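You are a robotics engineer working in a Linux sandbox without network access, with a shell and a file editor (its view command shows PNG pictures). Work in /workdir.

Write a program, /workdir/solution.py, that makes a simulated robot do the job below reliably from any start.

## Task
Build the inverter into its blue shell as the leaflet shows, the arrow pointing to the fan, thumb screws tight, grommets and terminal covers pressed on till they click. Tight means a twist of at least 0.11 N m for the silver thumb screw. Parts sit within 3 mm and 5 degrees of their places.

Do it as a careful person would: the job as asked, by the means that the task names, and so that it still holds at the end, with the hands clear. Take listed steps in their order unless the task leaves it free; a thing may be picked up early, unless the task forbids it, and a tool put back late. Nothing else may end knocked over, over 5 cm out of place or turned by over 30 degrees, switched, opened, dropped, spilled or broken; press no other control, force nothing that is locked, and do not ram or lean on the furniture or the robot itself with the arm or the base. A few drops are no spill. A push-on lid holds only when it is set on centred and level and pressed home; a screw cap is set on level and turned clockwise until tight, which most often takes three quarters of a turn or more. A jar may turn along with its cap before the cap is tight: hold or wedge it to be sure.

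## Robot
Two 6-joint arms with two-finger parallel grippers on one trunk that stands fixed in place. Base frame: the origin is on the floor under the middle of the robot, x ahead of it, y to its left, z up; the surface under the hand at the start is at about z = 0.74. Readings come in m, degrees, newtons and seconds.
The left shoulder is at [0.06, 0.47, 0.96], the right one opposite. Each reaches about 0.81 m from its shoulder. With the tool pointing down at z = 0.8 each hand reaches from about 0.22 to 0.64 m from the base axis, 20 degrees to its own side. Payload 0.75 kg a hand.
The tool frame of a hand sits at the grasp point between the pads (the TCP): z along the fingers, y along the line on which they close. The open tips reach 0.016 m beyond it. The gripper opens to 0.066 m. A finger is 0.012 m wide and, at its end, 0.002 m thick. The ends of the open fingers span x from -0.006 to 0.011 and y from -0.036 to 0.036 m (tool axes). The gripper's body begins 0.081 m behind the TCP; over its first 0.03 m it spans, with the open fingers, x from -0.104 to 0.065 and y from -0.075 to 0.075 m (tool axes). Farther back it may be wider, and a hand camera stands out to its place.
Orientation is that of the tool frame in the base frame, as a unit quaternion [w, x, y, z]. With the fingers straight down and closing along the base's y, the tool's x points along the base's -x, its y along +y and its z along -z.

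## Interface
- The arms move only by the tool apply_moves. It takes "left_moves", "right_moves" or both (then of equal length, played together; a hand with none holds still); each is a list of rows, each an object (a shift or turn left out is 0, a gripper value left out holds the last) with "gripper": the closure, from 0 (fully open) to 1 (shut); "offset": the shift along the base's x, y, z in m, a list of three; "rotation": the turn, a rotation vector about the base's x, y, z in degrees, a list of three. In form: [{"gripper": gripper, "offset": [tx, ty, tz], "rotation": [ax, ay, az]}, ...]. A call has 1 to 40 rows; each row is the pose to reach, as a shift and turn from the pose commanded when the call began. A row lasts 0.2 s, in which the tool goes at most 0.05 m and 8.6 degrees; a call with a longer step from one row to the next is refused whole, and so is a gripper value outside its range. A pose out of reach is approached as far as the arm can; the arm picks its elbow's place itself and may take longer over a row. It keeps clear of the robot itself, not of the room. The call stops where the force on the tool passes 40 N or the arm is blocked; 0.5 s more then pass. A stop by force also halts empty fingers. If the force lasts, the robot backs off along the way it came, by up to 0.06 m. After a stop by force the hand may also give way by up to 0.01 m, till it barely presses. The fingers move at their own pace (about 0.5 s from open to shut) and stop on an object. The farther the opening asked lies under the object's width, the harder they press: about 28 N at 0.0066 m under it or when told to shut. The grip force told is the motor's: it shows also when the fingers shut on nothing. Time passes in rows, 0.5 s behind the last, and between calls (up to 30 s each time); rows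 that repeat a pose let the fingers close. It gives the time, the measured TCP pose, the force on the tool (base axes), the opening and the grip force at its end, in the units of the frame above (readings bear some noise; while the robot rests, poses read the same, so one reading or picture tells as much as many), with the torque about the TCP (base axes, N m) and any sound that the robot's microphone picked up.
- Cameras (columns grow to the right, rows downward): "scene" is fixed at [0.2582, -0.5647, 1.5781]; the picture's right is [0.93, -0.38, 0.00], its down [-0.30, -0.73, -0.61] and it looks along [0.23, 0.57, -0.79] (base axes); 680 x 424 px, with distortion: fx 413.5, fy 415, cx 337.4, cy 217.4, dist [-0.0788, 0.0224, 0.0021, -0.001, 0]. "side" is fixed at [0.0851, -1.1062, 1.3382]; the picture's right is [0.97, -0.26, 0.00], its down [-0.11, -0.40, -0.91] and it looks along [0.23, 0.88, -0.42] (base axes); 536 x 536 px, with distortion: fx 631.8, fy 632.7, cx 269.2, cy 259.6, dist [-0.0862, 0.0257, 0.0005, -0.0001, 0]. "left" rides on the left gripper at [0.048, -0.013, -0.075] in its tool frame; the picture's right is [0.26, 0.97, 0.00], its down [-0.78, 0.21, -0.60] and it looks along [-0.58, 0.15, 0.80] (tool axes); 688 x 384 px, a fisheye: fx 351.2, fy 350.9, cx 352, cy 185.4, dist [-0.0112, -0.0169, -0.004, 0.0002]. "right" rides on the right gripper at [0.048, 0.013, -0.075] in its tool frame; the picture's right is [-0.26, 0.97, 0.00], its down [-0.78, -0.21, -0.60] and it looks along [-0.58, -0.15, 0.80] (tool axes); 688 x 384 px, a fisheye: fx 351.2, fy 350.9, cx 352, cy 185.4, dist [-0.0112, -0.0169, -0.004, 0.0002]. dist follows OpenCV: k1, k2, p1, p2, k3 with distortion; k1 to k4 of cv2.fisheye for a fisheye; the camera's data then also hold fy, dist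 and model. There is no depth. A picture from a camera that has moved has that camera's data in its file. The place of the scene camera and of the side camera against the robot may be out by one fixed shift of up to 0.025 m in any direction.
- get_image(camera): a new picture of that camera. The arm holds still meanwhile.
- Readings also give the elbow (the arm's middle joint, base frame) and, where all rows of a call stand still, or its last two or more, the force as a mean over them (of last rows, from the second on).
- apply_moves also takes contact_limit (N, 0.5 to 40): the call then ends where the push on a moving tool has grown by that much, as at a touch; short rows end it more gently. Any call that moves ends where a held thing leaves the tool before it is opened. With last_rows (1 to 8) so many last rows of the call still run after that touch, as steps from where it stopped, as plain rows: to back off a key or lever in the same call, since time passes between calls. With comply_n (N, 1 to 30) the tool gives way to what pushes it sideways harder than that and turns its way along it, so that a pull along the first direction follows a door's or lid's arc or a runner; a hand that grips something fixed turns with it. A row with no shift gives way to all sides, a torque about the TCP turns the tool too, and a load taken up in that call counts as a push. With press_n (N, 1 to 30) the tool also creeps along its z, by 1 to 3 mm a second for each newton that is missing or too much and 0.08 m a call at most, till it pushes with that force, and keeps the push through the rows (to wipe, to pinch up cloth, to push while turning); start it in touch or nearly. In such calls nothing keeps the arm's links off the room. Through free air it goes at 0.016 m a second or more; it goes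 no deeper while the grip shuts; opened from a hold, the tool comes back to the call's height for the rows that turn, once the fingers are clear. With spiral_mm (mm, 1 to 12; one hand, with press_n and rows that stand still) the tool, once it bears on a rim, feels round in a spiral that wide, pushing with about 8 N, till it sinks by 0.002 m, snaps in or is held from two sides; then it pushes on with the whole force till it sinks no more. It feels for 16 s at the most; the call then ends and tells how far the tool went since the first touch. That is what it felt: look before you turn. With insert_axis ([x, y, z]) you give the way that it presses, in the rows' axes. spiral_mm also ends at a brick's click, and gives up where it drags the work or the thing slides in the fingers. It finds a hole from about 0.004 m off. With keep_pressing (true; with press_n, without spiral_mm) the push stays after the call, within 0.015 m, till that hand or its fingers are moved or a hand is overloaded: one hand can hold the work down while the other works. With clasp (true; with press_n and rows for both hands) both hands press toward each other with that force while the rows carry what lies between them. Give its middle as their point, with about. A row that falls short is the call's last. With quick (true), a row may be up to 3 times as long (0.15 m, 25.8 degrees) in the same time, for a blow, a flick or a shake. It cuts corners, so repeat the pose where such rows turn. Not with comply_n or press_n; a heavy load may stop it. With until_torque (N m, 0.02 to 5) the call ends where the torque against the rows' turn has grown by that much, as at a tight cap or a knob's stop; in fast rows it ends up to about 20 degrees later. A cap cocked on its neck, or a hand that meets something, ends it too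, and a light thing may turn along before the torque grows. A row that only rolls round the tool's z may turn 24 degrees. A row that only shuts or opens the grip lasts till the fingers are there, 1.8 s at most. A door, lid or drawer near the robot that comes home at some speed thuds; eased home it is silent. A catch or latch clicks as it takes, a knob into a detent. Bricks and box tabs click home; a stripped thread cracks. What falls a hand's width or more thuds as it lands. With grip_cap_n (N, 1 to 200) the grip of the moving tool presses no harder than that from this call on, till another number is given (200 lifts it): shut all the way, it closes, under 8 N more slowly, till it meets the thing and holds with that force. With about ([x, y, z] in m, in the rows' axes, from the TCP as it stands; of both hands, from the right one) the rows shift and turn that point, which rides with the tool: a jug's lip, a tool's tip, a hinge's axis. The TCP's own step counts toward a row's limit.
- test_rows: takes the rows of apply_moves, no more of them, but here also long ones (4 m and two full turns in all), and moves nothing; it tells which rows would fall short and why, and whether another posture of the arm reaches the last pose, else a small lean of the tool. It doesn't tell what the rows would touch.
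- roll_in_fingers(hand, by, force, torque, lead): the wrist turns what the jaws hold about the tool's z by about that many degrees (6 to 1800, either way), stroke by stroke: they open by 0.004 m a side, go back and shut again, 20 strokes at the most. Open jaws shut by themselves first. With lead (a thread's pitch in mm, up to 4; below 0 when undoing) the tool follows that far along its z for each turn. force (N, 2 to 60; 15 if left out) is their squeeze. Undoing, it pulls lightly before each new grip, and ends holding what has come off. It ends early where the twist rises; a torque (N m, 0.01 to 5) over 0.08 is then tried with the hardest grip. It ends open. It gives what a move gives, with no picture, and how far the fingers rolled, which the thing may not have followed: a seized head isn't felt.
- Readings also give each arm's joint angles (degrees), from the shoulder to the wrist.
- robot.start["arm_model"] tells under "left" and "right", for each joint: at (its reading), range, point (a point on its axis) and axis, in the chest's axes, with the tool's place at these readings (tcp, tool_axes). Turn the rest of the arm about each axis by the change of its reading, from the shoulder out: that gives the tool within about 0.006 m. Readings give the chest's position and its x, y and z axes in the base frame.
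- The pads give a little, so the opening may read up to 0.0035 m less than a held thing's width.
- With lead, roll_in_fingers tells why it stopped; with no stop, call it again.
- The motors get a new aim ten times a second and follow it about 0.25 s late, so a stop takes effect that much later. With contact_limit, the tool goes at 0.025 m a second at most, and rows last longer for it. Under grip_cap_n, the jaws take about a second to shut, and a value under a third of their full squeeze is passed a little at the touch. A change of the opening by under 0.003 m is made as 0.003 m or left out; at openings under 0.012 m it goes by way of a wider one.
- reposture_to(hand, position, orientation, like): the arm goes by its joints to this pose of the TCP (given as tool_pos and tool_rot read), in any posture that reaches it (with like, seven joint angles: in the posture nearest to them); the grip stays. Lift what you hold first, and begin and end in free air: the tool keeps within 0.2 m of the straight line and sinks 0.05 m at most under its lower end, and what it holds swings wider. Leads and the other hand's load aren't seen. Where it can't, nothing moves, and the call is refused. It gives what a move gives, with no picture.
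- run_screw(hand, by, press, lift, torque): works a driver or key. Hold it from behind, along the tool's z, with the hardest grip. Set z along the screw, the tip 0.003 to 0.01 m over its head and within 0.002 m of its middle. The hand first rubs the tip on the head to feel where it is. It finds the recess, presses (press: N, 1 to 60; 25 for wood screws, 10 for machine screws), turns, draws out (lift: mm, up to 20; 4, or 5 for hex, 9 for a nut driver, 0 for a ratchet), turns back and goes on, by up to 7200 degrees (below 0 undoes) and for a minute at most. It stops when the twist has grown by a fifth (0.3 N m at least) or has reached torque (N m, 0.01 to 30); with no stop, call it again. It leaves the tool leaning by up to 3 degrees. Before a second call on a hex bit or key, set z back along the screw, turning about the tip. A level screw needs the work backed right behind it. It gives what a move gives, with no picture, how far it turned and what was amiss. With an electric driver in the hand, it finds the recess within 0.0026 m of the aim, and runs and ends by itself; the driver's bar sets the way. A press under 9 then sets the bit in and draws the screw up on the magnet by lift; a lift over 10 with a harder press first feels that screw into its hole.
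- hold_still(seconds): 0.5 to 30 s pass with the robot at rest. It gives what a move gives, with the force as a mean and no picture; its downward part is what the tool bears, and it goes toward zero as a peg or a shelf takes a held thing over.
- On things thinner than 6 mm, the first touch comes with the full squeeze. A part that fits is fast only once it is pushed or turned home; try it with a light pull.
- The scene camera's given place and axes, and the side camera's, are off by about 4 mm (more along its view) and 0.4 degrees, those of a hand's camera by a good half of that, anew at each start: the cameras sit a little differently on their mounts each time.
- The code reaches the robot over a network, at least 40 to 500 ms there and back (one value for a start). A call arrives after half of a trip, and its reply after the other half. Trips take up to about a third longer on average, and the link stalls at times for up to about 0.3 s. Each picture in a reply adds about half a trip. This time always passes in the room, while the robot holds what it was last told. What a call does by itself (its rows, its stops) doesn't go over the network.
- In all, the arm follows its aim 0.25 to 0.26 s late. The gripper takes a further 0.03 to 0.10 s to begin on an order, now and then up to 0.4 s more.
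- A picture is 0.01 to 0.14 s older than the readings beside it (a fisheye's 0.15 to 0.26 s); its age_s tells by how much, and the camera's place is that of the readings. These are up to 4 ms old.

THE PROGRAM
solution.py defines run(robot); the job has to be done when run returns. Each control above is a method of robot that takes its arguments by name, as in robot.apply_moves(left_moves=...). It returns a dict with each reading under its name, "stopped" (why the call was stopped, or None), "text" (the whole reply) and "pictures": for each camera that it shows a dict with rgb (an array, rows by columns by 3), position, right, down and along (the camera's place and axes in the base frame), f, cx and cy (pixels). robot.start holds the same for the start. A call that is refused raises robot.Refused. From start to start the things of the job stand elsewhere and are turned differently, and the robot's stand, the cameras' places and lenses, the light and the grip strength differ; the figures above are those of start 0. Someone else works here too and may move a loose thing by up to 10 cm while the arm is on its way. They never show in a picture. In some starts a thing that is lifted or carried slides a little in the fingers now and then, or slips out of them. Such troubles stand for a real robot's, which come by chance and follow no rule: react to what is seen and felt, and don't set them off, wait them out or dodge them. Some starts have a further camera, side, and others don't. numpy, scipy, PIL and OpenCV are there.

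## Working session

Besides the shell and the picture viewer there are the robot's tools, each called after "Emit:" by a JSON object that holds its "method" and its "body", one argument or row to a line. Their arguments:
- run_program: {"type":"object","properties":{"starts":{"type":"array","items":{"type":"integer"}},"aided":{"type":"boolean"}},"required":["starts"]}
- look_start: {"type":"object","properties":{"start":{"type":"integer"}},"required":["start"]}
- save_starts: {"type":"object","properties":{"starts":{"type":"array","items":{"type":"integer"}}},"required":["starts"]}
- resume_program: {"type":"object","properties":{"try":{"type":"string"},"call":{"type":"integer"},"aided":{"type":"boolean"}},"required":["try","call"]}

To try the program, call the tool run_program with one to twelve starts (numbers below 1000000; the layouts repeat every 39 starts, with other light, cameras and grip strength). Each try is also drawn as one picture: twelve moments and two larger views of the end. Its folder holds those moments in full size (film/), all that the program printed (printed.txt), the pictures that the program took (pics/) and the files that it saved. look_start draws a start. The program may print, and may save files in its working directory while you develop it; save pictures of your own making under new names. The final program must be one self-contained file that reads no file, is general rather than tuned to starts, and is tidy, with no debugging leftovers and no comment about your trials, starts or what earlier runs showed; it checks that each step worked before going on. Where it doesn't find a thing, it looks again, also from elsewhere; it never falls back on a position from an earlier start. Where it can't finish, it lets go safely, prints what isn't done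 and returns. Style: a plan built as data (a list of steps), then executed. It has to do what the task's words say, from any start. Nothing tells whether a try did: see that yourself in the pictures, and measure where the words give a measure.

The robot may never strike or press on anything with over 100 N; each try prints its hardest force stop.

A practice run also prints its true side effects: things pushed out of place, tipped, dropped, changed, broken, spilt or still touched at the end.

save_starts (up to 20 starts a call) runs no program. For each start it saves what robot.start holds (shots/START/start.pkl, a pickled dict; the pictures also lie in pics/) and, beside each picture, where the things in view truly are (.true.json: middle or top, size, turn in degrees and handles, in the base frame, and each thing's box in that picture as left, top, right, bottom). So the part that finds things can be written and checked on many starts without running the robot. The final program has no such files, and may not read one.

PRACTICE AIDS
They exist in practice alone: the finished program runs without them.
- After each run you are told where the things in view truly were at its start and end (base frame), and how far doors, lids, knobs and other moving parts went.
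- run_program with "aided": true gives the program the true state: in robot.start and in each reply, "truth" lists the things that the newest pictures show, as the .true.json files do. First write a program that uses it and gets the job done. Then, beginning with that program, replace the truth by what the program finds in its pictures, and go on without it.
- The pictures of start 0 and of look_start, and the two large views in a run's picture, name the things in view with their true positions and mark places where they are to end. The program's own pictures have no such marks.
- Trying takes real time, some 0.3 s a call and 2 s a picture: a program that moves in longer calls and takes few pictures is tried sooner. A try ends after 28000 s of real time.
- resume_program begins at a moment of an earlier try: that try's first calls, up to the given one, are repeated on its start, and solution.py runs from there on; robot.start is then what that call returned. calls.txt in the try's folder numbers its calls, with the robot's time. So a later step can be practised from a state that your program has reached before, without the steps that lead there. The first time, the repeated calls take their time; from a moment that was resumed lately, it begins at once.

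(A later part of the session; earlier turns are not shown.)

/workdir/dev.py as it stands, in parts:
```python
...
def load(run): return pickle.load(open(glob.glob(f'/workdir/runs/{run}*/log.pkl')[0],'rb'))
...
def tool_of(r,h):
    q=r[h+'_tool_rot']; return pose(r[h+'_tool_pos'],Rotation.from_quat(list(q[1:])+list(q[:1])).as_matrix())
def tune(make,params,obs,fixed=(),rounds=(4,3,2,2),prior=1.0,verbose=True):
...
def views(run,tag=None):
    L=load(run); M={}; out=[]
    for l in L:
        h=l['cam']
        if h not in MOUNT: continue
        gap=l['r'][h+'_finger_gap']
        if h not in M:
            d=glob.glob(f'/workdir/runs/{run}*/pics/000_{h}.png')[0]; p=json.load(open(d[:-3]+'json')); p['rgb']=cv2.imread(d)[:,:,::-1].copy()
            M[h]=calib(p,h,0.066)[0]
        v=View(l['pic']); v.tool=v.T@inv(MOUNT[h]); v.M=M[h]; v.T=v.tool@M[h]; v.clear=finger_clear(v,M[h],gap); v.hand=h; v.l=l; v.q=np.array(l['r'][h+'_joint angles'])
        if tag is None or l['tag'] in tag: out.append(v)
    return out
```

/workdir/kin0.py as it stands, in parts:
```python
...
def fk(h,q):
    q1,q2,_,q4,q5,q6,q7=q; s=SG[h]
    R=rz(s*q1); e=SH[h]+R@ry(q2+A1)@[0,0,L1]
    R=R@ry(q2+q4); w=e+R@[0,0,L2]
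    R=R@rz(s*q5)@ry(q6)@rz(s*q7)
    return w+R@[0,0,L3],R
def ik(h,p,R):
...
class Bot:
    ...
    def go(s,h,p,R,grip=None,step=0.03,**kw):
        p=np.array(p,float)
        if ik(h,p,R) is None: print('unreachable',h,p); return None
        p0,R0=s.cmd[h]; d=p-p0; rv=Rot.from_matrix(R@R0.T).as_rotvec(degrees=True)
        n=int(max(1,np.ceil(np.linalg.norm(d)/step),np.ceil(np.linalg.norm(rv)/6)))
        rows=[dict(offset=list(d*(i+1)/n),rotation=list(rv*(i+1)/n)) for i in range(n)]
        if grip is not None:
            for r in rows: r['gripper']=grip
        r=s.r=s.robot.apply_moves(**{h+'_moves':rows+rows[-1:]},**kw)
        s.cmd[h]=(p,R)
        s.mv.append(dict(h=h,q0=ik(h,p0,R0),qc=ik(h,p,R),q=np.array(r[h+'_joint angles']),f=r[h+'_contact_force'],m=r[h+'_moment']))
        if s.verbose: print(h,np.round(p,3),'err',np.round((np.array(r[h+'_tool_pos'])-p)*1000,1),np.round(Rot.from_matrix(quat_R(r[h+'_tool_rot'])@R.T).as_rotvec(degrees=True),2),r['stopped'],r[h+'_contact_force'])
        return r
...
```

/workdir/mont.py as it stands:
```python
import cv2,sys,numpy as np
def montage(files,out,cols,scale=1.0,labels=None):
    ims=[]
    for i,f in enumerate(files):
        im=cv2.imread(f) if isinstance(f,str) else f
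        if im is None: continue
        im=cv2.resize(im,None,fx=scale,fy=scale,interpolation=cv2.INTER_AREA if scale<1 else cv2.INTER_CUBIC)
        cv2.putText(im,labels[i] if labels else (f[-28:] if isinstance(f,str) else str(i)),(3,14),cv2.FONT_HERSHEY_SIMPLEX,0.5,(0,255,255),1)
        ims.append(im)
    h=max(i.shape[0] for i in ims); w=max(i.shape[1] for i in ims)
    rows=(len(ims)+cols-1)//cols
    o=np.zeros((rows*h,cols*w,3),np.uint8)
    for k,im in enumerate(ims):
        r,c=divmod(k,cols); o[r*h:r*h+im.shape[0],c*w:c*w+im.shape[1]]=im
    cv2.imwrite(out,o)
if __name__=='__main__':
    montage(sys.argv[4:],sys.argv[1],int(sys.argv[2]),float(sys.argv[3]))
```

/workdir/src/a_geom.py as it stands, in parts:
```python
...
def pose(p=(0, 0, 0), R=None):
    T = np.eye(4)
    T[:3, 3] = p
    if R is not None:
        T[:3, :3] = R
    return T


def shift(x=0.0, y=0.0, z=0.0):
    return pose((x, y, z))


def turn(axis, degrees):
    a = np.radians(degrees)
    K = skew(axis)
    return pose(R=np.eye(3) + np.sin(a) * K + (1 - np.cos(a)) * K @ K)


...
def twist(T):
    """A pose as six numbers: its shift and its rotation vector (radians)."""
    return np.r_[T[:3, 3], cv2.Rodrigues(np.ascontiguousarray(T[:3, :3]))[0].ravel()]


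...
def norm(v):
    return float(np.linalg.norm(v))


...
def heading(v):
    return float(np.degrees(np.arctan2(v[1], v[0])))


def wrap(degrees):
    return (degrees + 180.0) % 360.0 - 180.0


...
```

```bash
cd /workdir; python - <<'E'
from dev import *
import kin0
J6=[0,1,3,4,5,6]
def Tq(h,q): p,R=kin0.fk(h,q); return pose(p,R)
def jac(h,q):
    T=Tq(h,q); J=[]
    for i in J6:
        d=np.array(q,float); d[i]+=.01; v=twist(inv(T)@Tq(h,d))/np.radians(.01); J.append(np.r_[T[:3,:3]@v[:3],T[:3,:3]@v[3:]])
    return np.array(J).T
for run in (0,1,2):
    H=pickle.load(open(f'runs/006_start{run}/hy.pkl','rb'))
    for k,j in enumerate(J6):
        rows=[x for x in H if x[0]==j]
        q=np.array([kin0.ik('left',tool_of(x[3],'left')[:3,3],tool_of(x[3],'left')[:3,:3]) for x in rows])
        tau=np.array([jac('left',a).T@np.r_[x[3]['left_contact_force'],x[3]['left_moment']] for a,x in zip(q,rows)])[:,k]
        d=np.radians(q[:,j]-np.array([x[2][j] for x in rows]))
        c=np.polyfit(d,tau,1); print(run,j,'K',c[0].round(1),'res',np.std(tau-np.polyval(c,d)).round(3),'tau range',tau.min().round(2),tau.max().round(2), 'ratio',(np.ptp(tau)/np.ptp(d)).round(1))
        if run==0 and k in(0,1,4): print('   ',tau,'\n   ',np.degrees(d))
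E
```

```text
0 0 K 66.9 res 0.32 tau range -0.62 0.67 ratio 116.4
    [-0.5  -0.05 -0.62  0.01  0.25  0.1   0.28 -0.06  0.13  0.04  0.64  0.49  0.45  0.67  0.42 -0.51 -0.47 -0.19 -0.42 -0.16] 
    [-0.69 -0.69 -0.83 -0.62 -0.75 -0.35 -0.38 -0.2  -0.31 -0.34 -0.44 -0.45 -0.47 -0.56 -0.25 -0.66 -0.67 -0.68 -0.74 -0.72]
0 1 K 19.8 res 0.697 tau range -1.13 1.52 ratio 58.1
    [ 0.49 -0.2  -0.43  0.87 -1.13  0.49  1.12  1.52  1.02  0.36  1.43  0.46 -0.27  1.43  1.1   0.3  -0.38 -0.55 -0.6   0.85] 
    [-0.77 -0.99 -0.83 -0.74 -1.14 -0.71 -0.18  0.12  0.5   0.93  1.32  1.25  1.09  1.48  1.42  0.93  0.51  0.16 -0.25 -0.69]
0 3 K 381.7 res 1.601 tau range -2.42 4.07 ratio 365.1
0 4 K 13.2 res 0.103 tau range -0.16 0.23 ratio 24.8
0 5 K 112.6 res 0.633 tau range -1.42 1.92 ratio 167.9
    [-0.26 -0.59  0.21  0.91 -1.02  1.25  1.38  0.25  1.92  0.32  1.92 -0.14  1.26  0.27  1.24 -0.45 -1.42  0.06  0.62 -1.33] 
    [0.26 0.29 0.27 0.7  0.3  0.66 1.17 0.86 1.1  0.96 1.39 0.88 1.29 1.06 1.36 0.78 0.44 0.39 0.76 0.35]
0 6 K 5.3 res 0.021 tau range -0.05 0.07 ratio 6.4
1 0 K 64.2 res 0.251 tau range -0.52 0.71 ratio 141.9
1 1 K 40.4 res 0.651 tau range -1.56 1.88 ratio 72.2
1 3 K 345.4 res 1.228 tau range -2.23 3.65 ratio 358.4
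1 4 K 17.0 res 0.09 tau range -0.23 0.22 ratio 31.1
1 5 K 59.4 res 0.635 tau range -1.21 1.41 ratio 138.6
1 6 K 2.4 res 0.018 tau range -0.06 0.03 ratio 6.3
2 0 K 34.9 res 0.249 tau range -0.54 0.52 ratio 109.0
2 1 K 50.4 res 0.724 tau range -1.37 2.09 ratio 76.3
2 3 K 117.5 res 1.766 tau range -1.93 3.73 ratio 341.4
2 4 K 13.9 res 0.106 tau range -0.17 0.3 ratio 33.9
2 5 K 53.1 res 0.486 tau range -0.99 1.44 ratio 119.8
2 6 K 5.6 res 0.021 tau range -0.03 0.08 ratio 7.5
```

```bash
cd /workdir; cat > src/f_arm.py <<'E'


# ---------------------------------------------------------------- the arms

UPPER_ARM, FOREARM, WRIST = np.hypot(0.3, 0.06), 0.3, 0.2
CROOK = np.degrees(np.arctan2(0.06, 0.3))
JOINT_RANGE = np.array([[-170, -100, 6, -165, -100, -170], [170, 68, 170, 165, 122, 170]])
POINTING_DOWN = turn(Y, 180)


class Chain:
    """The geometry of one arm. Joints are in degrees: waist, shoulder, elbow, forearm roll, pitch, roll."""

    def __init__(self, side):
        self.sense = 1 if side == "right" else -1
        self.shoulder = np.array([0.06, -0.47 * self.sense, 0.96])

    def links(self, q):
        """The frames just after each joint, and last the tool's."""
        frames = [pose(self.shoulder) @ turn(Z, self.sense * q[0])]
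        for length, axis, angle in ((0, Y, q[1] + CROOK), (UPPER_ARM, Y, q[2] - CROOK), (FOREARM, Z, self.sense * q[3]),
                                    (0, Y, q[4]), (0, Z, self.sense * q[5]), (WRIST, Z, 0)):
            frames.append(frames[-1] @ shift(z=length) @ turn(axis, angle))
        return frames

    def forward(self, q):
        return self.links(q)[-1]

    def jacobian(self, q):
        """The tool's shift (m) and turn (radians) in base axes for each degree of each joint."""
        *frames, tool = self.links(q)
        axes = np.array([T[:3, 1] if k in (1, 2, 4) else self.sense * T[:3, 2] for k, T in enumerate(frames)])
        arms = tool[:3, 3] - np.array([T[:3, 3] for T in frames])
        return np.radians(np.c_[np.cross(axes, arms), axes].T)

    def solutions(self, T):
        """Both wrist postures that give the tool this pose, whatever the joints' ranges."""
        x, y, z = T[:3, 3] - WRIST * T[:3, 2] - self.shoulder
        span = np.sqrt(x * x + y * y + z * z)
        if not 0.1 < span < UPPER_ARM + FOREARM:
            return []
        waist = np.degrees(np.arctan2(y, x))
        shoulder = np.degrees(np.arctan2(np.hypot(x, y), z)
                              - np.arccos((UPPER_ARM ** 2 + span ** 2 - FOREARM ** 2) / (2 * UPPER_ARM * span))) - CROOK
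        elbow = 180 + CROOK - np.degrees(np.arccos((UPPER_ARM ** 2 + FOREARM ** 2 - span ** 2) / (2 * UPPER_ARM * FOREARM)))
        R = (turn(Z, waist) @ turn(Y, shoulder + elbow))[:3, :3].T @ T[:3, :3]
        swing, pitch, roll = np.degrees([np.arctan2(R[1, 2], R[0, 2]), np.arccos(np.clip(R[2, 2], -1, 1)), np.arctan2(R[2, 1], -R[2, 0])])
        return [np.array([self.sense * waist, shoulder, elbow, self.sense * wrap(swing + flip), sign * pitch, self.sense * wrap(roll + flip)])
                for flip, sign in ((0, 1), (180, -1))]

    def inverse(self, T, like):
        """The joints for a pose that are nearest to `like`, or None where they would be out of range."""
        q = min(self.solutions(T), key=lambda q: np.abs(wrap(q - like)).sum(), default=None)
        return q if q is not None and in_range(q) else None


def in_range(q):
    return bool(((q >= JOINT_RANGE[0]) & (q <= JOINT_RANGE[1])).all())


class Arm(Chain):
    """One arm as it is driven: `q` is where the joints are read, `aim` where they were told to go."""

    def __init__(self, robot, side):
        super().__init__(side)
        self.robot, self.side = robot, side
        self.read(robot.start)
        self.aim = self.q.copy()

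    def read(self, reply):
        w, x, y, z = reply[self.side + "_tool_rot"]
        tool = pose(reply[self.side + "_tool_pos"], Rotation.from_quat([x, y, z, w]).as_matrix())
        q = np.delete(reply[self.side + "_joint angles"], 2)
        for _ in range(2):
            J = self.jacobian(q) / np.array([1e-4] * 3 + [1e-3] * 3)[:, None]
            now = self.forward(q)
            miss = np.r_[(tool - now)[:3, 3] / 1e-4, now[:3, :3] @ twist(inv(now) @ tool)[3:] / 1e-3]
            q = q + np.linalg.solve(J.T @ J + np.eye(6) / 0.1 ** 2, J.T @ miss)
        self.q, self.reply = q, reply
        self.gap = reply[self.side + "_finger_gap"]
        self.force = np.array(reply[self.side + "_contact_force"])

    def lag(self, q, way):
        """How far friction and weight leave the joints from their aim after moving the given way."""
        _, shoulder, elbow, wrist, _, _, tool = self.links(q)
        upper, fore, hand = (abs(np.hypot(*(b[:2, 3] - self.shoulder[:2]))) - abs(np.hypot(*(a[:2, 3] - self.shoulder[:2])))
                             for a, b in ((shoulder, elbow), (elbow, wrist), (wrist, tool)))
        sag = np.array([0, 0.27 + 3.15 * upper + 2.25 * fore + 0.6 * hand, 1.3 * fore - 0.1, 0, 0, 0])
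        friction = np.array([0.19, 0.6 + 1.7 * upper + 0.95 * fore + 0.6 * hand, 0.38 + 0.35 * fore, 0.29, 0.32, 0.27])
        return sag - friction * way

    def play(self, aims, closure=None, **options):
        """Send joint aims as rows of tool poses."""
        first = self.forward(self.aim)
        rows = []
        for T in map(self.forward, aims):
            rows.append({"offset": (T - first)[:3, 3].tolist(),
                         "rotation": np.degrees(twist(T @ inv(first))[3:]).tolist()})
            if closure is not None:
                rows[-1]["gripper"] = closure
        self.read(self.robot.apply_moves(**{self.side + "_moves": rows}, **options))
        self.aim = np.array(aims[-1])
        return self.reply

    def swing_to(self, q):
        """Go to joints far away, through free air."""
        aim = q - self.lag(q, np.sign(q - self.q))
        T = self.forward(aim)
        x, y, z, w = Rotation.from_matrix(T[:3, :3]).as_quat()
        self.read(self.robot.reposture_to(hand=self.side, position=T[:3, 3].tolist(), orientation=[w, x, y, z],
                                          like=np.insert(aim, 2, 0).tolist()))
        self.aim = aim
E
cat > build.py <<'E'
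import sys,glob
"""build.py [extra files]: concatenates src/*.py (all, or those before the letter given as -x) and extras into solution.py"""
args=sys.argv[1:]; upto='z'
if args and args[0].startswith('-'): upto=args.pop(0)[1]
s=''.join(open(f).read() for f in sorted(glob.glob('/workdir/src/*.py')) if f.split('/')[-1][0]<=upto)
for a in args: s+='\n\n'+open(a).read()
if args: s='import os; os.environ["OMP_NUM_THREADS"]=os.environ["OPENBLAS_NUM_THREADS"]="1"\n'+s
open('/workdir/solution.py','w').write(s); compile(s,'solution.py','exec'); print(len(s.splitlines()),'lines')
E
mkdir -p exp; cat > exp/fine.py <<'E'
import pickle
np.set_printoptions(linewidth=200,precision=2,suppress=True)
def orient(a,p,tilt,roll=0): return pose(p)@turn(Z,heading(np.array(p)-a.shoulder))@turn(Y,-tilt)@POINTING_DOWN@turn(Z,roll)
def run(robot):
    rng=np.random.default_rng(1); A={h:Arm(robot,h) for h in ('left','right')}; log=[]
    like=np.array([30,0,90,0,80,0.])
    for a in A.values(): a.swing_to(a.inverse(orient(a,[.3,-.45*a.sense,1.0],0),like))
    c0=np.array([t for t in robot.start['truth'] if 'lower' in t['name']][0]['centre']); c0[2]=.85
    def rec(a,tag,**k): log.append(dict(tag=tag,h=a.side,q=a.q.copy(),aim=a.aim.copy(),r={x:y for x,y in a.reply.items() if x not in('pictures','truth')},**k))
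    for h,tilt,roll in (('left',15,0),('right',25,40)):
        a=A[h]; q0=a.inverse(orient(a,c0,tilt,roll),like); a.swing_to(q0); rec(a,'swing',goal=q0)
        for n in range(24):
            goal=a.inverse(shift(*rng.uniform(-.005,.005,3))@orient(a,c0,tilt,roll)@turn(Z,rng.uniform(-2,2)),q0)
            for it in range(3):
                d=goal-a.q; aim=np.where(np.abs(d)>.15,goal-a.lag(goal,np.sign(d)),a.aim)
                k=(1,2,5)[n%3]; take=np.where(np.abs(d)>.15,a.q-a.lag(a.q,np.sign(d)),a.aim)
                a.play([aim] if k==1 else [take+(aim-take)*i/(k-1) for i in range(k)]); rec(a,'fine',goal=goal,it=it,k=k)
            rec(a,'pic',pic=robot.get_image(camera=h)['pictures'][h])
            if n%4==0:
                a.read(robot.hold_still(seconds=1.0)); rec(a,'still'); a.play([a.aim]); rec(a,'still2')
        a.swing_to(a.inverse(orient(a,[.3,-.45*a.sense,1.0],0),like))
    # pressing on the table
    a=A['right']; spot=np.array([.42,-.45,.8])
    others=np.array([t['centre'] for t in robot.start['truth']]); big=np.array([max(t['size']) for t in robot.start['truth']])
    cands=[np.array([x,y,.8]) for x in np.arange(.4,.6,.02) for y in np.arange(-.3,.0,.02) if .42<np.hypot(x-.06,y+.47)<.56]
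    spot=max(cands,key=lambda p:(np.linalg.norm(others[:,:2]-p[:2],axis=1)-big/2).min()); print('spot',spot)
    def Q(z): return a.inverse(orient(a,[*spot[:2],z],0),like)
    a.swing_to(Q(.9)); a.play([a.aim]*3,1.0)
    def down(z,way=None,**k):
        g=Q(z); w=np.sign(Q(z-.01)-g)*(way or 1); aim=g-a.lag(g,w); n=max(2,int(np.ceil(norm(a.forward(aim)[:3,3]-a.forward(a.aim)[:3,3])/.02)))
        r=a.play([a.aim+(aim-a.aim)*(i+1)/n for i in range(n)],**k); rec(a,'press',z=z); print(z,np.round((a.forward(a.q)[:3,3]-[*spot[:2],0])*1000,1),a.force,a.q-a.aim,r['stopped'])
        return r
    for z in (.8,.78,.77,.765,.76,.755,.75,.745,.74,.735,.73,.72,.71,.70): down(z)
    for z in (.72,.74,.76,.8): down(z,-1)
    down(.775); r=down(.735,contact_limit=4); print(r['text'])
    a.read(robot.apply_moves(right_moves=[{}]*2)); print(a.reply['right_tool_pos'],a.force)
    a.read(robot.apply_moves(right_moves=[{}]*5,press_n=15)); print(a.reply['text'])
    a.read(robot.apply_moves(right_moves=[{}]*2)); print(a.reply['right_tool_pos'],a.force)
    a.read(robot.apply_moves(right_moves=[{'offset':[0,0,.02]},{'offset':[0,0,.04]}])); print(a.reply['right_tool_pos'],a.force)
    pickle.dump(log,open('log.pkl','wb'))
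E
python build.py exp/fine.py; python - <<'E'
from dev import *
import kin0
for h in ('left','right'):
    c=Chain(h); q=np.array([30,20,80,25,50,-70.]); T=c.forward(q); p,R=kin0.fk(h,np.insert(q,2,0)); print(np.abs(T-pose(p,R)).max(), c.solutions(T))
    J=c.jacobian(q); d=np.array([.1,.2,-.1,.1,.1,.2]); print(J@d*1000,(c.forward(q+d)-T)[:3,3]*1000)
t=time.time(); [c.forward(q) for _ in range(1000)]; print(time.time()-t); t=time.time(); [c.inverse(T,q) for _ in range(1000)]; print(time.time()-t)
E
```

```text
545 lines
2.220446049250313e-16 [array([ 30.,  20.,  80.,  25.,  50., -70.]), array([  30.,   20.,   80., -155.,  -50.,  110.])]
[-0.52 -1.21 -1.29 -0.92  5.68  0.61] [-0.53 -1.21 -1.29]
2.220446049250313e-16 [array([ 30.,  20.,  80.,  25.,  50., -70.]), array([  30.,   20.,   80., -155.,  -50.,  110.])]
[-0.52  1.21 -1.29  0.92  5.68 -0.61] [-0.53  1.21 -1.29]
0.09734749794006348
0.055307865142822266
```

Emit:
{"method": "run_program", "body": {
  "starts": [8,15],
  "aided": true
}}

```text
start 8: the program ran to its end; ended at 268 s after 248 calls; force stops 2, the hardest at 41 N; side effects: none; picture: runs/008_start8/film.png
truly, at the start (base frame, m): blue lower shell middle [0.46, 0.02, 0.769], turned -90.0 degrees; pale green insulating liner middle [0.475, 0.295, 0.758], turned -90.0 degrees; tested circuit board middle [0.36, 0.331, 0.764], turned -172.0 degrees; pink thermal pad middle [0.56, 0.295, 0.758], turned -90.0 degrees; blue finned upper shell middle [0.325, -0.26, 0.761], turned -113.0 degrees; black fan end middle [0.52, -0.199, 0.771], turned 180.0 degrees; black outlet end middle [0.52, -0.27, 0.77], turned 0.0 degrees; black rubber grommet middle [0.272, -0.01, 0.749], turned -24.0 degrees; silver thumb screw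 middle [0.352, -0.08, 0.747], turned -71.0 degrees; black rubber grommet middle [0.454, 0.173, 0.749], turned 124.0 degrees; silver thumb screw middle [0.56, -0.021, 0.747], turned 27.0 degrees; black rubber grommet middle [0.243, 0.244, 0.749], turned 69.0 degrees; silver thumb screw middle [0.448, -0.35, 0.747], turned 26.0 degrees; black rubber grommet middle [0.345, 0.176, 0.749], turned -70.0 degrees; silver thumb screw middle [0.257, 0.167, 0.747], turned -178.0 degrees; black terminal cover middle [0.526, -0.131, 0.749], turned -79.0 degrees
truly, at the end (base frame, m): blue lower shell middle [0.46, 0.02, 0.769], turned -90.0 degrees; pale green insulating liner middle [0.475, 0.295, 0.758], turned -90.0 degrees; tested circuit board middle [0.36, 0.331, 0.764], turned -172.0 degrees; pink thermal pad middle [0.56, 0.295, 0.758], turned -90.0 degrees; blue finned upper shell middle [0.325, -0.26, 0.761], turned -113.0 degrees; black fan end middle [0.52, -0.199, 0.771], turned 180.0 degrees; black outlet end middle [0.52, -0.27, 0.77], turned 0.0 degrees; black rubber grommet middle [0.272, -0.01, 0.749], turned -24.0 degrees; silver thumb screw middle [0.352, -0.08, 0.747], turned -71.0 degrees; black rubber grommet middle [0.454, 0.173, 0.749], turned 124.0 degrees; silver thumb screw middle [0.56, -0.021, 0.747], turned 27.0 degrees; black rubber grommet middle [0.243, 0.244, 0.749], turned 69.0 degrees; silver thumb screw middle [0.448, -0.35, 0.747], turned 26.0 degrees; black rubber grommet middle [0.345, 0.176, 0.749], turned -70.0 degrees; silver thumb screw middle [0.257, 0.167, 0.747], turned -178.0 degrees; black terminal cover middle [0.526, -0.131, 0.749], turned -79.0 degrees
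ne
0.76 [ -0.9  -2.5 809.8] [-1.   0.  -5.3] [-0.07 -2.49 -0.8  -0.23  6.05 -0.21] None
0.8 [  3.1   1.3 852.4] [ 1.   0.8 -4.9] [-0.04 -1.36 -2.47 -0.23  6.85 -0.1 ] None
0.775 [ -0.1  -1.5 825.8] [1.1 1.7 2.2] [-0.05 -5.2  -0.69 -0.21  5.84 -0.1 ] None
0.735 [ -1.8  -2.6 813.4] [ 1.4  0.7 -1.8] [-0.03 -8.37  0.32 -0.17  9.96 -0.1 ] stopped in row 1 (right hand): the force on the tool changed by as much as was asked; the commanded pose now lies on the row's line, as far along as the tool got
time: 263.4
left_tool_pos: [0.2952, 0.4503, 1.0024]
left_tool_rot: [0.002, 0.042, 0.999, -0.004]
left_contact_force: [0.0, 0.0, -0.6]
left_moment: [0.03, 0.02, 0.0]
left_finger_gap: 0.0661
left_grasp_force: 0.0
left_joint angles: [4.5, -22.4, 0.0, 123.5, 0.4, 78.6, -0.4]
left_elbow: [0.001, 0.4748, 1.2599]
right_tool_pos: [0.4382, -0.1426, 0.8134]
right_tool_rot: [-0.004, -0.351, 0.936, -0.003]
right_contact_force: [1.4, 0.7, -1.8]
right_moment: [0.13, -0.23, -0.01]
right_finger_gap: 0.0
right_grasp_force: 0.1
right_joint angles: [40.9, 39.5, 0.0, 78.4, -0.2, 62.6, -0.2]
right_elbow: [0.239, -0.3151, 1.1532]
right joints allow a turn about the tool's z of: [170.0, -170.0]
chest position: [-0.0, -0.0001, 0.9599]
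chest axes: [[1.0, 0.0, 0.0], [0.0, 1.0, 0.0], [0.0, 0.0, 1.0]]
stops so far: 2, the hardest at 41 N
stopped in row 1 (right hand): the force on the tool changed by as much as was asked; the commanded pose now lies on the row's line, as far along as the tool got
[0.4379, -0.1428, 0.8133] [ 4.7  4.2 -1.7]
time: 266.2
left_tool_pos: [0.2952, 0.4503, 1.0024]
left_tool_rot: [0.002, 0.042, 0.999, -0.004]
left_contact_force: [0.8, -0.3, 0.1]
left_mean force: [-0.05, -0.2, -0.1]
left_moment: [-0.02, -0.02, 0.04]
left_finger_gap: 0.0661
left_grasp_force: 0.1
left_joint angles: [4.5, -22.4, 0.0, 123.5, 0.4, 78.6, -0.5]
left_elbow: [0.001, 0.4748, 1.2599]
right_tool_pos: [0.4397, -0.1412, 0.7961]
right_tool_rot: [0.003, -0.351, 0.936, 0.0]
right_contact_force: [2.1, 1.5, 2.9]
right_mean force: [2.17, 2.09, 1.92]
right_moment: [-0.16, 0.18, 0.01]
right_finger_gap: 0.0
right_grasp_force: 0.1
right_joint angles: [40.9, 41.1, 0.0, 79.1, -0.1, 59.5, -0.2]
right_elbow: [0.2428, -0.311, 1.147]
right joints allow a turn about the tool's z of: [170.0, -170.0]
chest position: [-0.0, -0.0001, 0.9599]
chest axes: [[1.0, 0.0, 0.0], [0.0, 1.0, 0.0], [0.0, 0.0, 1.0]]
stops so far: 2, the hardest at 41 N
[0.4395, -0.1414, 0.7956] [1.5 1.5 3. ]
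[0.4349, -0.1451, 0.8105] [ 0.  -1.4 -5.3]

start 15: the program ran to its end; ended at 241 s after 248 calls; force stops 1, the hardest at 40 N; side effects: none; picture: runs/008_start15/film.png
truly, at the start (base frame, m): blue lower shell middle [0.446, 0.021, 0.769], turned -25.0 degrees; pale green insulating liner middle [0.425, 0.245, 0.758], turned -90.0 degrees; tested circuit board middle [0.298, 0.286, 0.764], turned -30.0 degrees; pink thermal pad middle [0.495, 0.244, 0.751], turned -87.0 degrees; blue finned upper shell middle [0.292, -0.337, 0.761], turned -89.0 degrees; black fan end middle [0.47, -0.249, 0.771], turned 180.0 degrees; black outlet end middle [0.47, -0.32, 0.77], turned 0.0 degrees; black rubber grommet middle [0.26, 0.137, 0.749], turned -95.0 degrees; silver thumb screw middle [0.44, -0.13, 0.747], turned -149.0 degrees; black rubber grommet middle [0.509, 0.163, 0.749], turned 0.0 degrees; silver thumb screw middle [0.31, -0.173, 0.747], turned 19.0 degrees; black rubber grommet middle [0.232, -0.007, 0.749], turned -72.0 degrees; silver thumb screw middle [0.333, -0.122, 0.747], turned 154.0 degrees; black rubber grommet middle [0.499, -0.168, 0.749], turned -122.0 degrees; silver thumb screw middle [0.202, -0.091, 0.747], turned 177.0 degrees; black terminal cover middle [0.556, -0.233, 0.749], turned -91.0 degrees
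truly, at the end (base frame, m): blue lower shell middle [0.446, 0.021, 0.769], turned -25.0 degrees; pale green insulating liner middle [0.425, 0.245, 0.758], turned -90.0 degrees; tested circuit board middle [0.298, 0.286, 0.764], turned -30.0 degrees; pink thermal pad middle [0.495, 0.244, 0.751], turned -87.0 degrees; blue finned upper shell middle [0.292, -0.337, 0.761], turned -89.0 degrees; black fan end middle [0.47, -0.249, 0.771], turned 180.0 degrees; black outlet end middle [0.47, -0.32, 0.77], turned 0.0 degrees; black rubber grommet middle [0.26, 0.137, 0.749], turned -95.0 degrees; silver thumb screw middle [0.44, -0.13, 0.747], turned -149.0 degrees; black rubber grommet middle [0.509, 0.163, 0.749], turned 0.0 degrees; silver thumb screw middle [0.31, -0.173, 0.747], turned 19.0 degrees; black rubber grommet middle [0.232, -0.007, 0.749], turned -72.0 degrees; silver thumb screw middle [0.333, -0.122, 0.747], turned 154.0 degrees; black rubber grommet middle [0.499, -0.168, 0.749], turned -122.0 degrees; silver thumb screw middle [0.202, -0.091, 0.747], turned 177.0 degrees; black terminal cover middle [0.556, -0.233, 0.749], turned -91.0 degrees
 None
0.76 [ -0.4  -0.7 787.7] [ 0.8 -0.5 -5.4] [-0.11  0.42 -0.7   0.16  3.09 -0.26] None
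0.8 [  3.5   0.3 831.7] [-0.4 -1.  -4.8] [-0.07  1.18 -2.03 -0.03  4.16 -0.15] None
0.775 [  0.9   0.4 808.4] [3.6 0.1 3. ] [-0.03 -2.96 -0.46  0.13  3.25 -0.17] None
0.735 [ -0.4  -0.1 791.8] [ 6.6  2.7 -1.7] [-0.03 -5.57  0.81  0.11  6.16 -0.16] stopped in row 1 (right hand): the force on the tool changed by as much as was asked; the commanded pose now lies on the row's line, as far along as the tool got
time: 236.3
left_tool_pos: [0.2958, 0.4522, 1.0023]
left_tool_rot: [0.005, 0.044, 0.999, 0.002]
left_contact_force: [0.9, 0.3, 0.6]
left_moment: [-0.02, 0.03, -0.01]
left_finger_gap: 0.0659
left_grasp_force: 0.0
left_joint angles: [4.5, -22.5, 0.0, 123.7, -0.2, 78.3, -0.5]
left_elbow: [0.0001, 0.475, 1.2601]
right_tool_pos: [0.5796, -0.3001, 0.7918]
right_tool_rot: [0.001, -0.158, 0.987, 0.001]
right_contact_force: [6.6, 2.7, -1.7]
right_moment: [-0.05, -0.04, 0.0]
right_finger_gap: 0.0
right_grasp_force: 0.1
right_joint angles: [18.1, 50.4, 0.0, 61.9, 0.1, 67.7, -0.2]
right_elbow: [0.316, -0.3859, 1.1059]
right joints allow a turn about the tool's z of: [170.0, -170.0]
chest position: [0.0001, 0.0001, 0.96]
chest axes: [[1.0, 0.0, 0.0], [0.0, 1.0, 0.0], [0.0, 0.0, 1.0]]
stops so far: 1, the hardest at 40 N
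stopped in row 1 (right hand): the force on the tool changed by as much as was asked; the commanded pose now lies on the row's line, as far along as the tool got
[0.5796, -0.3001, 0.7919] [ 5.1  1.2 -1.7]
time: 238.9
left_tool_pos: [0.2958, 0.4522, 1.0023]
left_tool_rot: [0.005, 0.044, 0.999, 0.002]
left_contact_force: [1.0, -0.6, 0.5]
left_mean force: [0.37, -0.26, -0.32]
left_moment: [0.02, 0.03, -0.01]
left_finger_gap: 0.0659
left_grasp_force: 0.2
left_joint angles: [4.5, -22.5, 0.0, 123.7, -0.2, 78.3, -0.5]
left_elbow: [0.0001, 0.475, 1.2601]
right_tool_pos: [0.5845, -0.2984, 0.7794]
right_tool_rot: [0.014, -0.158, 0.987, 0.003]
right_contact_force: [2.4, 1.1, 3.2]
right_mean force: [5.36, 1.85, 1.68]
right_moment: [-0.12, 0.2, -0.01]
right_finger_gap: 0.0
right_grasp_force: 0.0
right_joint angles: [18.1, 51.5, 0.0, 62.3, 0.1, 64.6, -0.2]
right_elbow: [0.318, -0.3858, 1.0999]
right joints allow a turn about the tool's z of: [170.0, -170.0]
chest position: [0.0001, 0.0001, 0.96]
chest axes: [[1.0, 0.0, 0.0], [0.0, 1.0, 0.0], [0.0, 0.0, 1.0]]
stops so far: 1, the hardest at 40 N
[0.5843, -0.2985, 0.779] [2.5 2.2 2.2]
[0.5751, -0.3015, 0.7896] [ 3.4  1.2 -5.3]
```

```bash
cd /workdir; for r in 8 15; do head -20 runs/008_start$r/printed.txt; done; tail -28 runs/008_start8/calls.txt | cut -c1-220 | head -14
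```

```text
spot [ 0.44 -0.14  0.8 ]
0.8 [  0.8   0.1 799.9] [1.7 0.7 4.1] [-0.11  0.56 -0.59  0.18  0.58 -0.45] None
0.78 [  0.9  -0.2 780.2] [2.1 1.1 3.7] [-0.14  0.49 -0.53  0.18  0.57 -0.49] None
0.77 [  0.1  -0.8 769.8] [1.4 2.7 3.4] [-0.14  0.37 -0.2   0.19  0.37 -0.4 ] None
0.765 [  1.3  -0.1 765.5] [-1.3 -1.3  2.6] [-0.08  0.34  0.16 -0.09  0.2  -0.17] None
0.76 [  1.   -0.4 759.9] [-8.1 -6.8  3.6] [-0.07  0.5   0.43 -0.13  0.52 -0.14] None
0.755 [  0.9  -0.2 755.7] [-8.4 -7.4  4.2] [-0.05  0.42  0.4  -0.12  0.62 -0.13] None
0.75 [  1.1   0.  755.6] [-11.4 -10.    9.7] [-0.04 -0.11  0.34 -0.11  1.2  -0.13] None
0.745 [  1.3   0.  755.5] [-13.9 -13.7  18.5] [-0.06 -0.66  0.33 -0.12  1.76 -0.14] None
0.74 [  1.4   0.1 755.4] [-19.7 -17.3  27. ] [-0.05 -1.23  0.35 -0.13  2.3  -0.13] None
0.735 [  0.5   1.1 755.4] [1.7 3.  1.8] [-0.   -1.82  0.39  0.19  2.88 -0.25] stopped in row 2 (right hand): the force on the tool passed its limit at 40 N (the readings are from after the stop); the commanded pose is now the measured one
0.73 [  1.3   0.5 755.4] [ 0.1 -0.9  6.2] [-0.01 -2.42  0.47 -0.13  3.36 -0.08] None
0.72 [  1.7   0.5 755.3] [-6.5 -5.9 23.8] [-0.06 -3.69  0.76 -0.08  4.19 -0.14] None
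0.71 [  1.3   0.5 755.4] [-3.6 -2.2  1. ] [-0.01 -4.96  1.01 -0.14  5.33 -0.07] stopped in row 2 (right hand): the force on the tool passed its limit at 41 N (the readings are from after the stop); the commanded pose is now the measured one
0.7 [  1.8   0.8 755.5] [-6.5 -5.4  9.3] [-0.03 -6.31  1.44 -0.11  6.03 -0.1 ] None
0.72 [  2.5   0.7 772.9] [ 9.2  7.2 -3.7] [-0.05 -3.21 -0.02 -0.23  5.09 -0.18] None
0.74 [  1.1  -0.5 791.3] [ 4.7  3.1 -5. ] [-0.06 -2.78 -0.54 -0.18  5.6  -0.22] None
0.76 [ -0.9  -2.5 809.8] [-1.   0.  -5.3] [-0.07 -2.49 -0.8  -0.23  6.05 -0.21] None
0.8 [  3.1   1.3 852.4] [ 1.   0.8 -4.9] [-0.04 -1.36 -2.47 -0.23  6.85 -0.1 ] None
0.775 [ -0.1  -1.5 825.8] [1.1 1.7 2.2] [-0.05 -5.2  -0.69 -0.21  5.84 -0.1 ] None
spot [ 0.58 -0.3   0.8 ]
0.8 [ -1.6   0.3 801.6] [3.8 1.5 2.8] [ 0.05 -0.18  0.64  0.08 -0.12  0.07] None
0.78 [ -1.1   0.7 781.4] [2.9 0.7 3.4] [ 0.08 -0.07  0.46  0.08 -0.1   0.09] None
0.77 [ -1.5   0.4 769.9] [0.6 1.1 1.7] [ 0.06  0.08  0.49  0.1  -0.14  0.06] None
0.765 [ -2.6  -0.  763.9] [-14.1  -4.6   2. ] [ 0.09  0.36  0.61 -0.02  0.5   0.24] None
0.76 [  0.    0.5 761.5] [-13.   -3.4   3.2] [ 0.06  0.24  0.78 -0.02  0.36  0.11] None
0.755 [  0.2   0.4 756.1] [-13.1  -4.7   4.6] [ 0.04  0.3   0.75 -0.02  0.32  0.09] None
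0.75 [  1.4   0.8 756.1] [-17.2  -5.5   9.3] [ 0.05 -0.11  0.51 -0.05  0.77  0.12] None
0.745 [  1.9   0.9 756. ] [-18.5  -6.3  15.1] [ 0.01 -0.61  0.47  0.05  1.2   0.04] None
0.74 [  2.2   1.  755.7] [-23.2  -7.6  21.9] [ 0.01 -1.08  0.44  0.05  1.69  0.04] None
0.735 [  2.3   1.  755.6] [-24.2  -8.1  26.6] [ 0.01 -1.63  0.5   0.04  2.16  0.03] None
0.73 [  3.    0.  756.1] [7.7 3.  2.3] [-0.11 -2.26  0.62  0.02  2.56 -0.2 ] stopped in row 2 (right hand): the force on the tool passed its limit at 40 N (the readings are from after the stop); the commanded pose is now the measured one
0.72 [  3.4   0.1 755.9] [-0.3 -0.7 11.4] [-0.1  -3.49  1.03 -0.01  3.17 -0.18] None
0.71 [  4.3   0.6 755.9] [-12.3  -4.1  20.3] [-0.07 -4.68  1.35 -0.04  3.79 -0.14] None
0.7 [  5.7   0.9 755.7] [-20.6  -7.2  30.3] [-0.1  -5.93  1.83  0.01  4.12 -0.2 ] None
0.72 [  4.1   0.8 756.3] [10.6  4.  -3.8] [-0.09 -0.77 -0.08  0.1   2.52 -0.22] None
0.74 [  2.4   0.3 771.3] [14.1  4.7 -4.5] [-0.07  0.   -0.61  0.08  2.79 -0.2 ] None
0.76 [ -0.4  -0.7 787.7] [ 0.8 -0.5 -5.4] [-0.11  0.42 -0.7   0.16  3.09 -0.26] None
0.8 [  3.5   0.3 831.7] [-0.4 -1.  -4.8] [-0.07  1.18 -2.03 -0.03  4.16 -0.15] None
0.775 [  0.9   0.4 808.4] [3.6 0.1 3. ] [-0.03 -2.96 -0.46  0.13  3.25 -0.17] None
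221 233.2 s get_image
222 235.6 s reposture_to
223 237.6 s reposture_to
224 239.2 s apply_moves
225 241.1 s apply_moves
226 242.2 s apply_moves
227 243.2 s apply_moves
228 244.4 s apply_moves
229 245.4 s apply_moves
230 246.5 s apply_moves
231 247.6 s apply_moves
232 248.7 s apply_moves
233 249.8 s apply_moves
234 251.2 s apply_moves
```

```bash
cd /workdir; cat > t6.py <<'E'
from dev import *
for run in ('008_start8','008_start15'):
    L=load(run); C={h:Chain(h) for h in ('left','right')}
    F=[l for l in L if l['tag']=='fine']
    for k in (1,2,5):
        for it in range(3):
            e=np.array([l['q']-l['goal'] for l in F if l['it']==it and l['k']==k]); p=np.array([(C[l['h']].forward(l['q'])-C[l['h']].forward(l['goal']))[:3,3]*1000 for l in F if l['it']==it and l['k']==k])
            print(k,it,np.sqrt((e**2).mean(0)),'pos rms',np.sqrt((p**2).mean(0)),'med',np.median(np.linalg.norm(p,axis=1)).round(2))
    for i,l in enumerate(L):
        if l['tag']=='still': print(L[i]['q']-L[i-1]['q'],L[i+1]['q']-L[i]['q'])
E
python t6.py
```

```text
1 0 [0.12 0.27 0.48 0.25 0.44 0.19] pos rms [1.21 1.27 1.55] med 2.03
1 1 [0.1  0.22 0.32 0.23 0.2  0.2 ] pos rms [0.88 1.25 1.15] med 1.74
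1 2 [0.11 0.2  0.36 0.26 0.25 0.17] pos rms [1.12 1.13 1.58] med 2.09
2 0 [0.1  0.26 0.43 0.24 0.33 0.21] pos rms [1.   0.94 1.45] med 1.71
2 1 [0.11 0.19 0.37 0.24 0.32 0.25] pos rms [1.24 1.49 1.96] med 2.36
2 2 [0.08 0.18 0.36 0.2  0.24 0.18] pos rms [0.84 1.37 1.54] med 1.7
5 0 [0.11 0.25 0.42 0.28 0.35 0.13] pos rms [1.09 1.22 1.84] med 1.54
5 1 [0.1  0.2  0.21 0.22 0.22 0.21] pos rms [1.45 1.1  1.58] med 1.76
5 2 [0.12 0.17 0.4  0.26 0.3  0.19] pos rms [1.5  1.28 2.45] med 2.24
[ 0.01 -0.06 -0.18 -0.06  0.1   0.13] [-0.03 -0.07  0.06  0.06 -0.1  -0.05]
[ 0.01  0.03 -0.14 -0.    0.1   0.01] [ 0.01  0.02 -0.05 -0.    0.01  0.02]
[-0.    0.04 -0.07  0.    0.04 -0.  ] [-0.01  0.01 -0.02  0.    0.   -0.01]
[ 0.02 -0.06  0.01 -0.01  0.04  0.02] [ 0.01 -0.05  0.05 -0.    0.01  0.01]
[ 0.05 -0.1   0.07 -0.02  0.1   0.06] [ 0.01 -0.02 -0.04 -0.    0.03  0.01]
[ 0.01 -0.12  0.17 -0.05 -0.12  0.03] [-0.01 -0.06  0.05  0.    0.02 -0.01]
[-0.   -0.04 -0.    0.   -0.01 -0.  ] [ 0.01 -0.04  0.03 -0.08 -0.05  0.04]
[ 0.02  0.07 -0.21 -0.03  0.11  0.04] [ 0.03 -0.02  0.1  -0.09 -0.12  0.04]
[-0.01  0.02 -0.06  0.08 -0.01 -0.04] [-0.01  0.01 -0.02  0.    0.   -0.01]
[ 0.01  0.12 -0.13 -0.    0.02  0.01] [ 0.01  0.02 -0.05 -0.    0.01  0.01]
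[ 0.01  0.04 -0.1  -0.    0.09  0.01] [ 0.01  0.02 -0.05  0.    0.02 -0.1 ]
[ 0.01  0.04 -0.11 -0.    0.05  0.01] [ 0.01  0.03 -0.07 -0.    0.04  0.01]
1 0 [0.09 0.21 0.34 0.2  0.23 0.17] pos rms [1.23 0.93 1.41] med 1.88
1 1 [0.12 0.15 0.27 0.19 0.27 0.24] pos rms [1.12 0.89 1.11] med 1.73
1 2 [0.08 0.14 0.26 0.14 0.21 0.23] pos rms [0.86 1.16 1.62] med 1.75
2 0 [0.1  0.12 0.19 0.23 0.28 0.3 ] pos rms [1.05 1.05 1.21] med 1.64
2 1 [0.08 0.15 0.26 0.2  0.25 0.24] pos rms [0.71 1.12 1.44] med 1.59
2 2 [0.1  0.13 0.18 0.22 0.29 0.23] pos rms [1.18 0.94 1.33] med 1.32
5 0 [0.11 0.17 0.26 0.25 0.33 0.21] pos rms [0.98 0.81 1.31] med 1.28
5 1 [0.12 0.22 0.46 0.18 0.34 0.23] pos rms [1.3  1.41 1.29] med 2.16
5 2 [0.1  0.18 0.4  0.25 0.38 0.23] pos rms [1.26 1.09 1.91] med 2.07
[ 0.05 -0.06  0.08 -0.03 -0.01 -0.07] [ 0.01 -0.03  0.03 -0.   -0.01  0.01]
[ 0.01  0.02  0.   -0.    0.    0.01] [ 0.    0.02 -0.02  0.    0.01 -0.  ]
[-0.02 -0.08  0.08  0.   -0.01 -0.02] [ 0.01 -0.05  0.06 -0.05 -0.07  0.07]
[-0.02 -0.04 -0.18 -0.04  0.08 -0.  ] [ 0.   -0.03 -0.01 -0.05 -0.03  0.02]
[ 0.01  0.06 -0.11 -0.1   0.07  0.04] [-0.01  0.   -0.02  0.    0.01 -0.01]
[-0.03 -0.06  0.05  0.    0.01 -0.02] [-0.01 -0.03  0.02  0.    0.02 -0.01]
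[-0.   -0.19  0.14 -0.01 -0.2  -0.01] [-0.    0.   -0.07  0.    0.02 -0.  ]
[ 0.02  0.03  0.   -0.02 -0.03  0.04] [-0.    0.01  0.   -0.   -0.01  0.  ]
[ 0.02  0.05 -0.14 -0.    0.07  0.01] [ 0.01  0.04 -0.09 -0.01  0.02  0.01]
[-0.1   0.02  0.09  0.11 -0.03 -0.13] [ 0.01  0.03 -0.01 -0.08  0.03  0.04]
[ 0.    0.03 -0.09  0.09  0.01 -0.05] [-0.02  0.03 -0.03  0.   -0.   -0.01]
[ 0.01  0.06 -0.04 -0.08  0.04  0.04] [-0.03  0.04  0.02  0.01 -0.05 -0.03]
```

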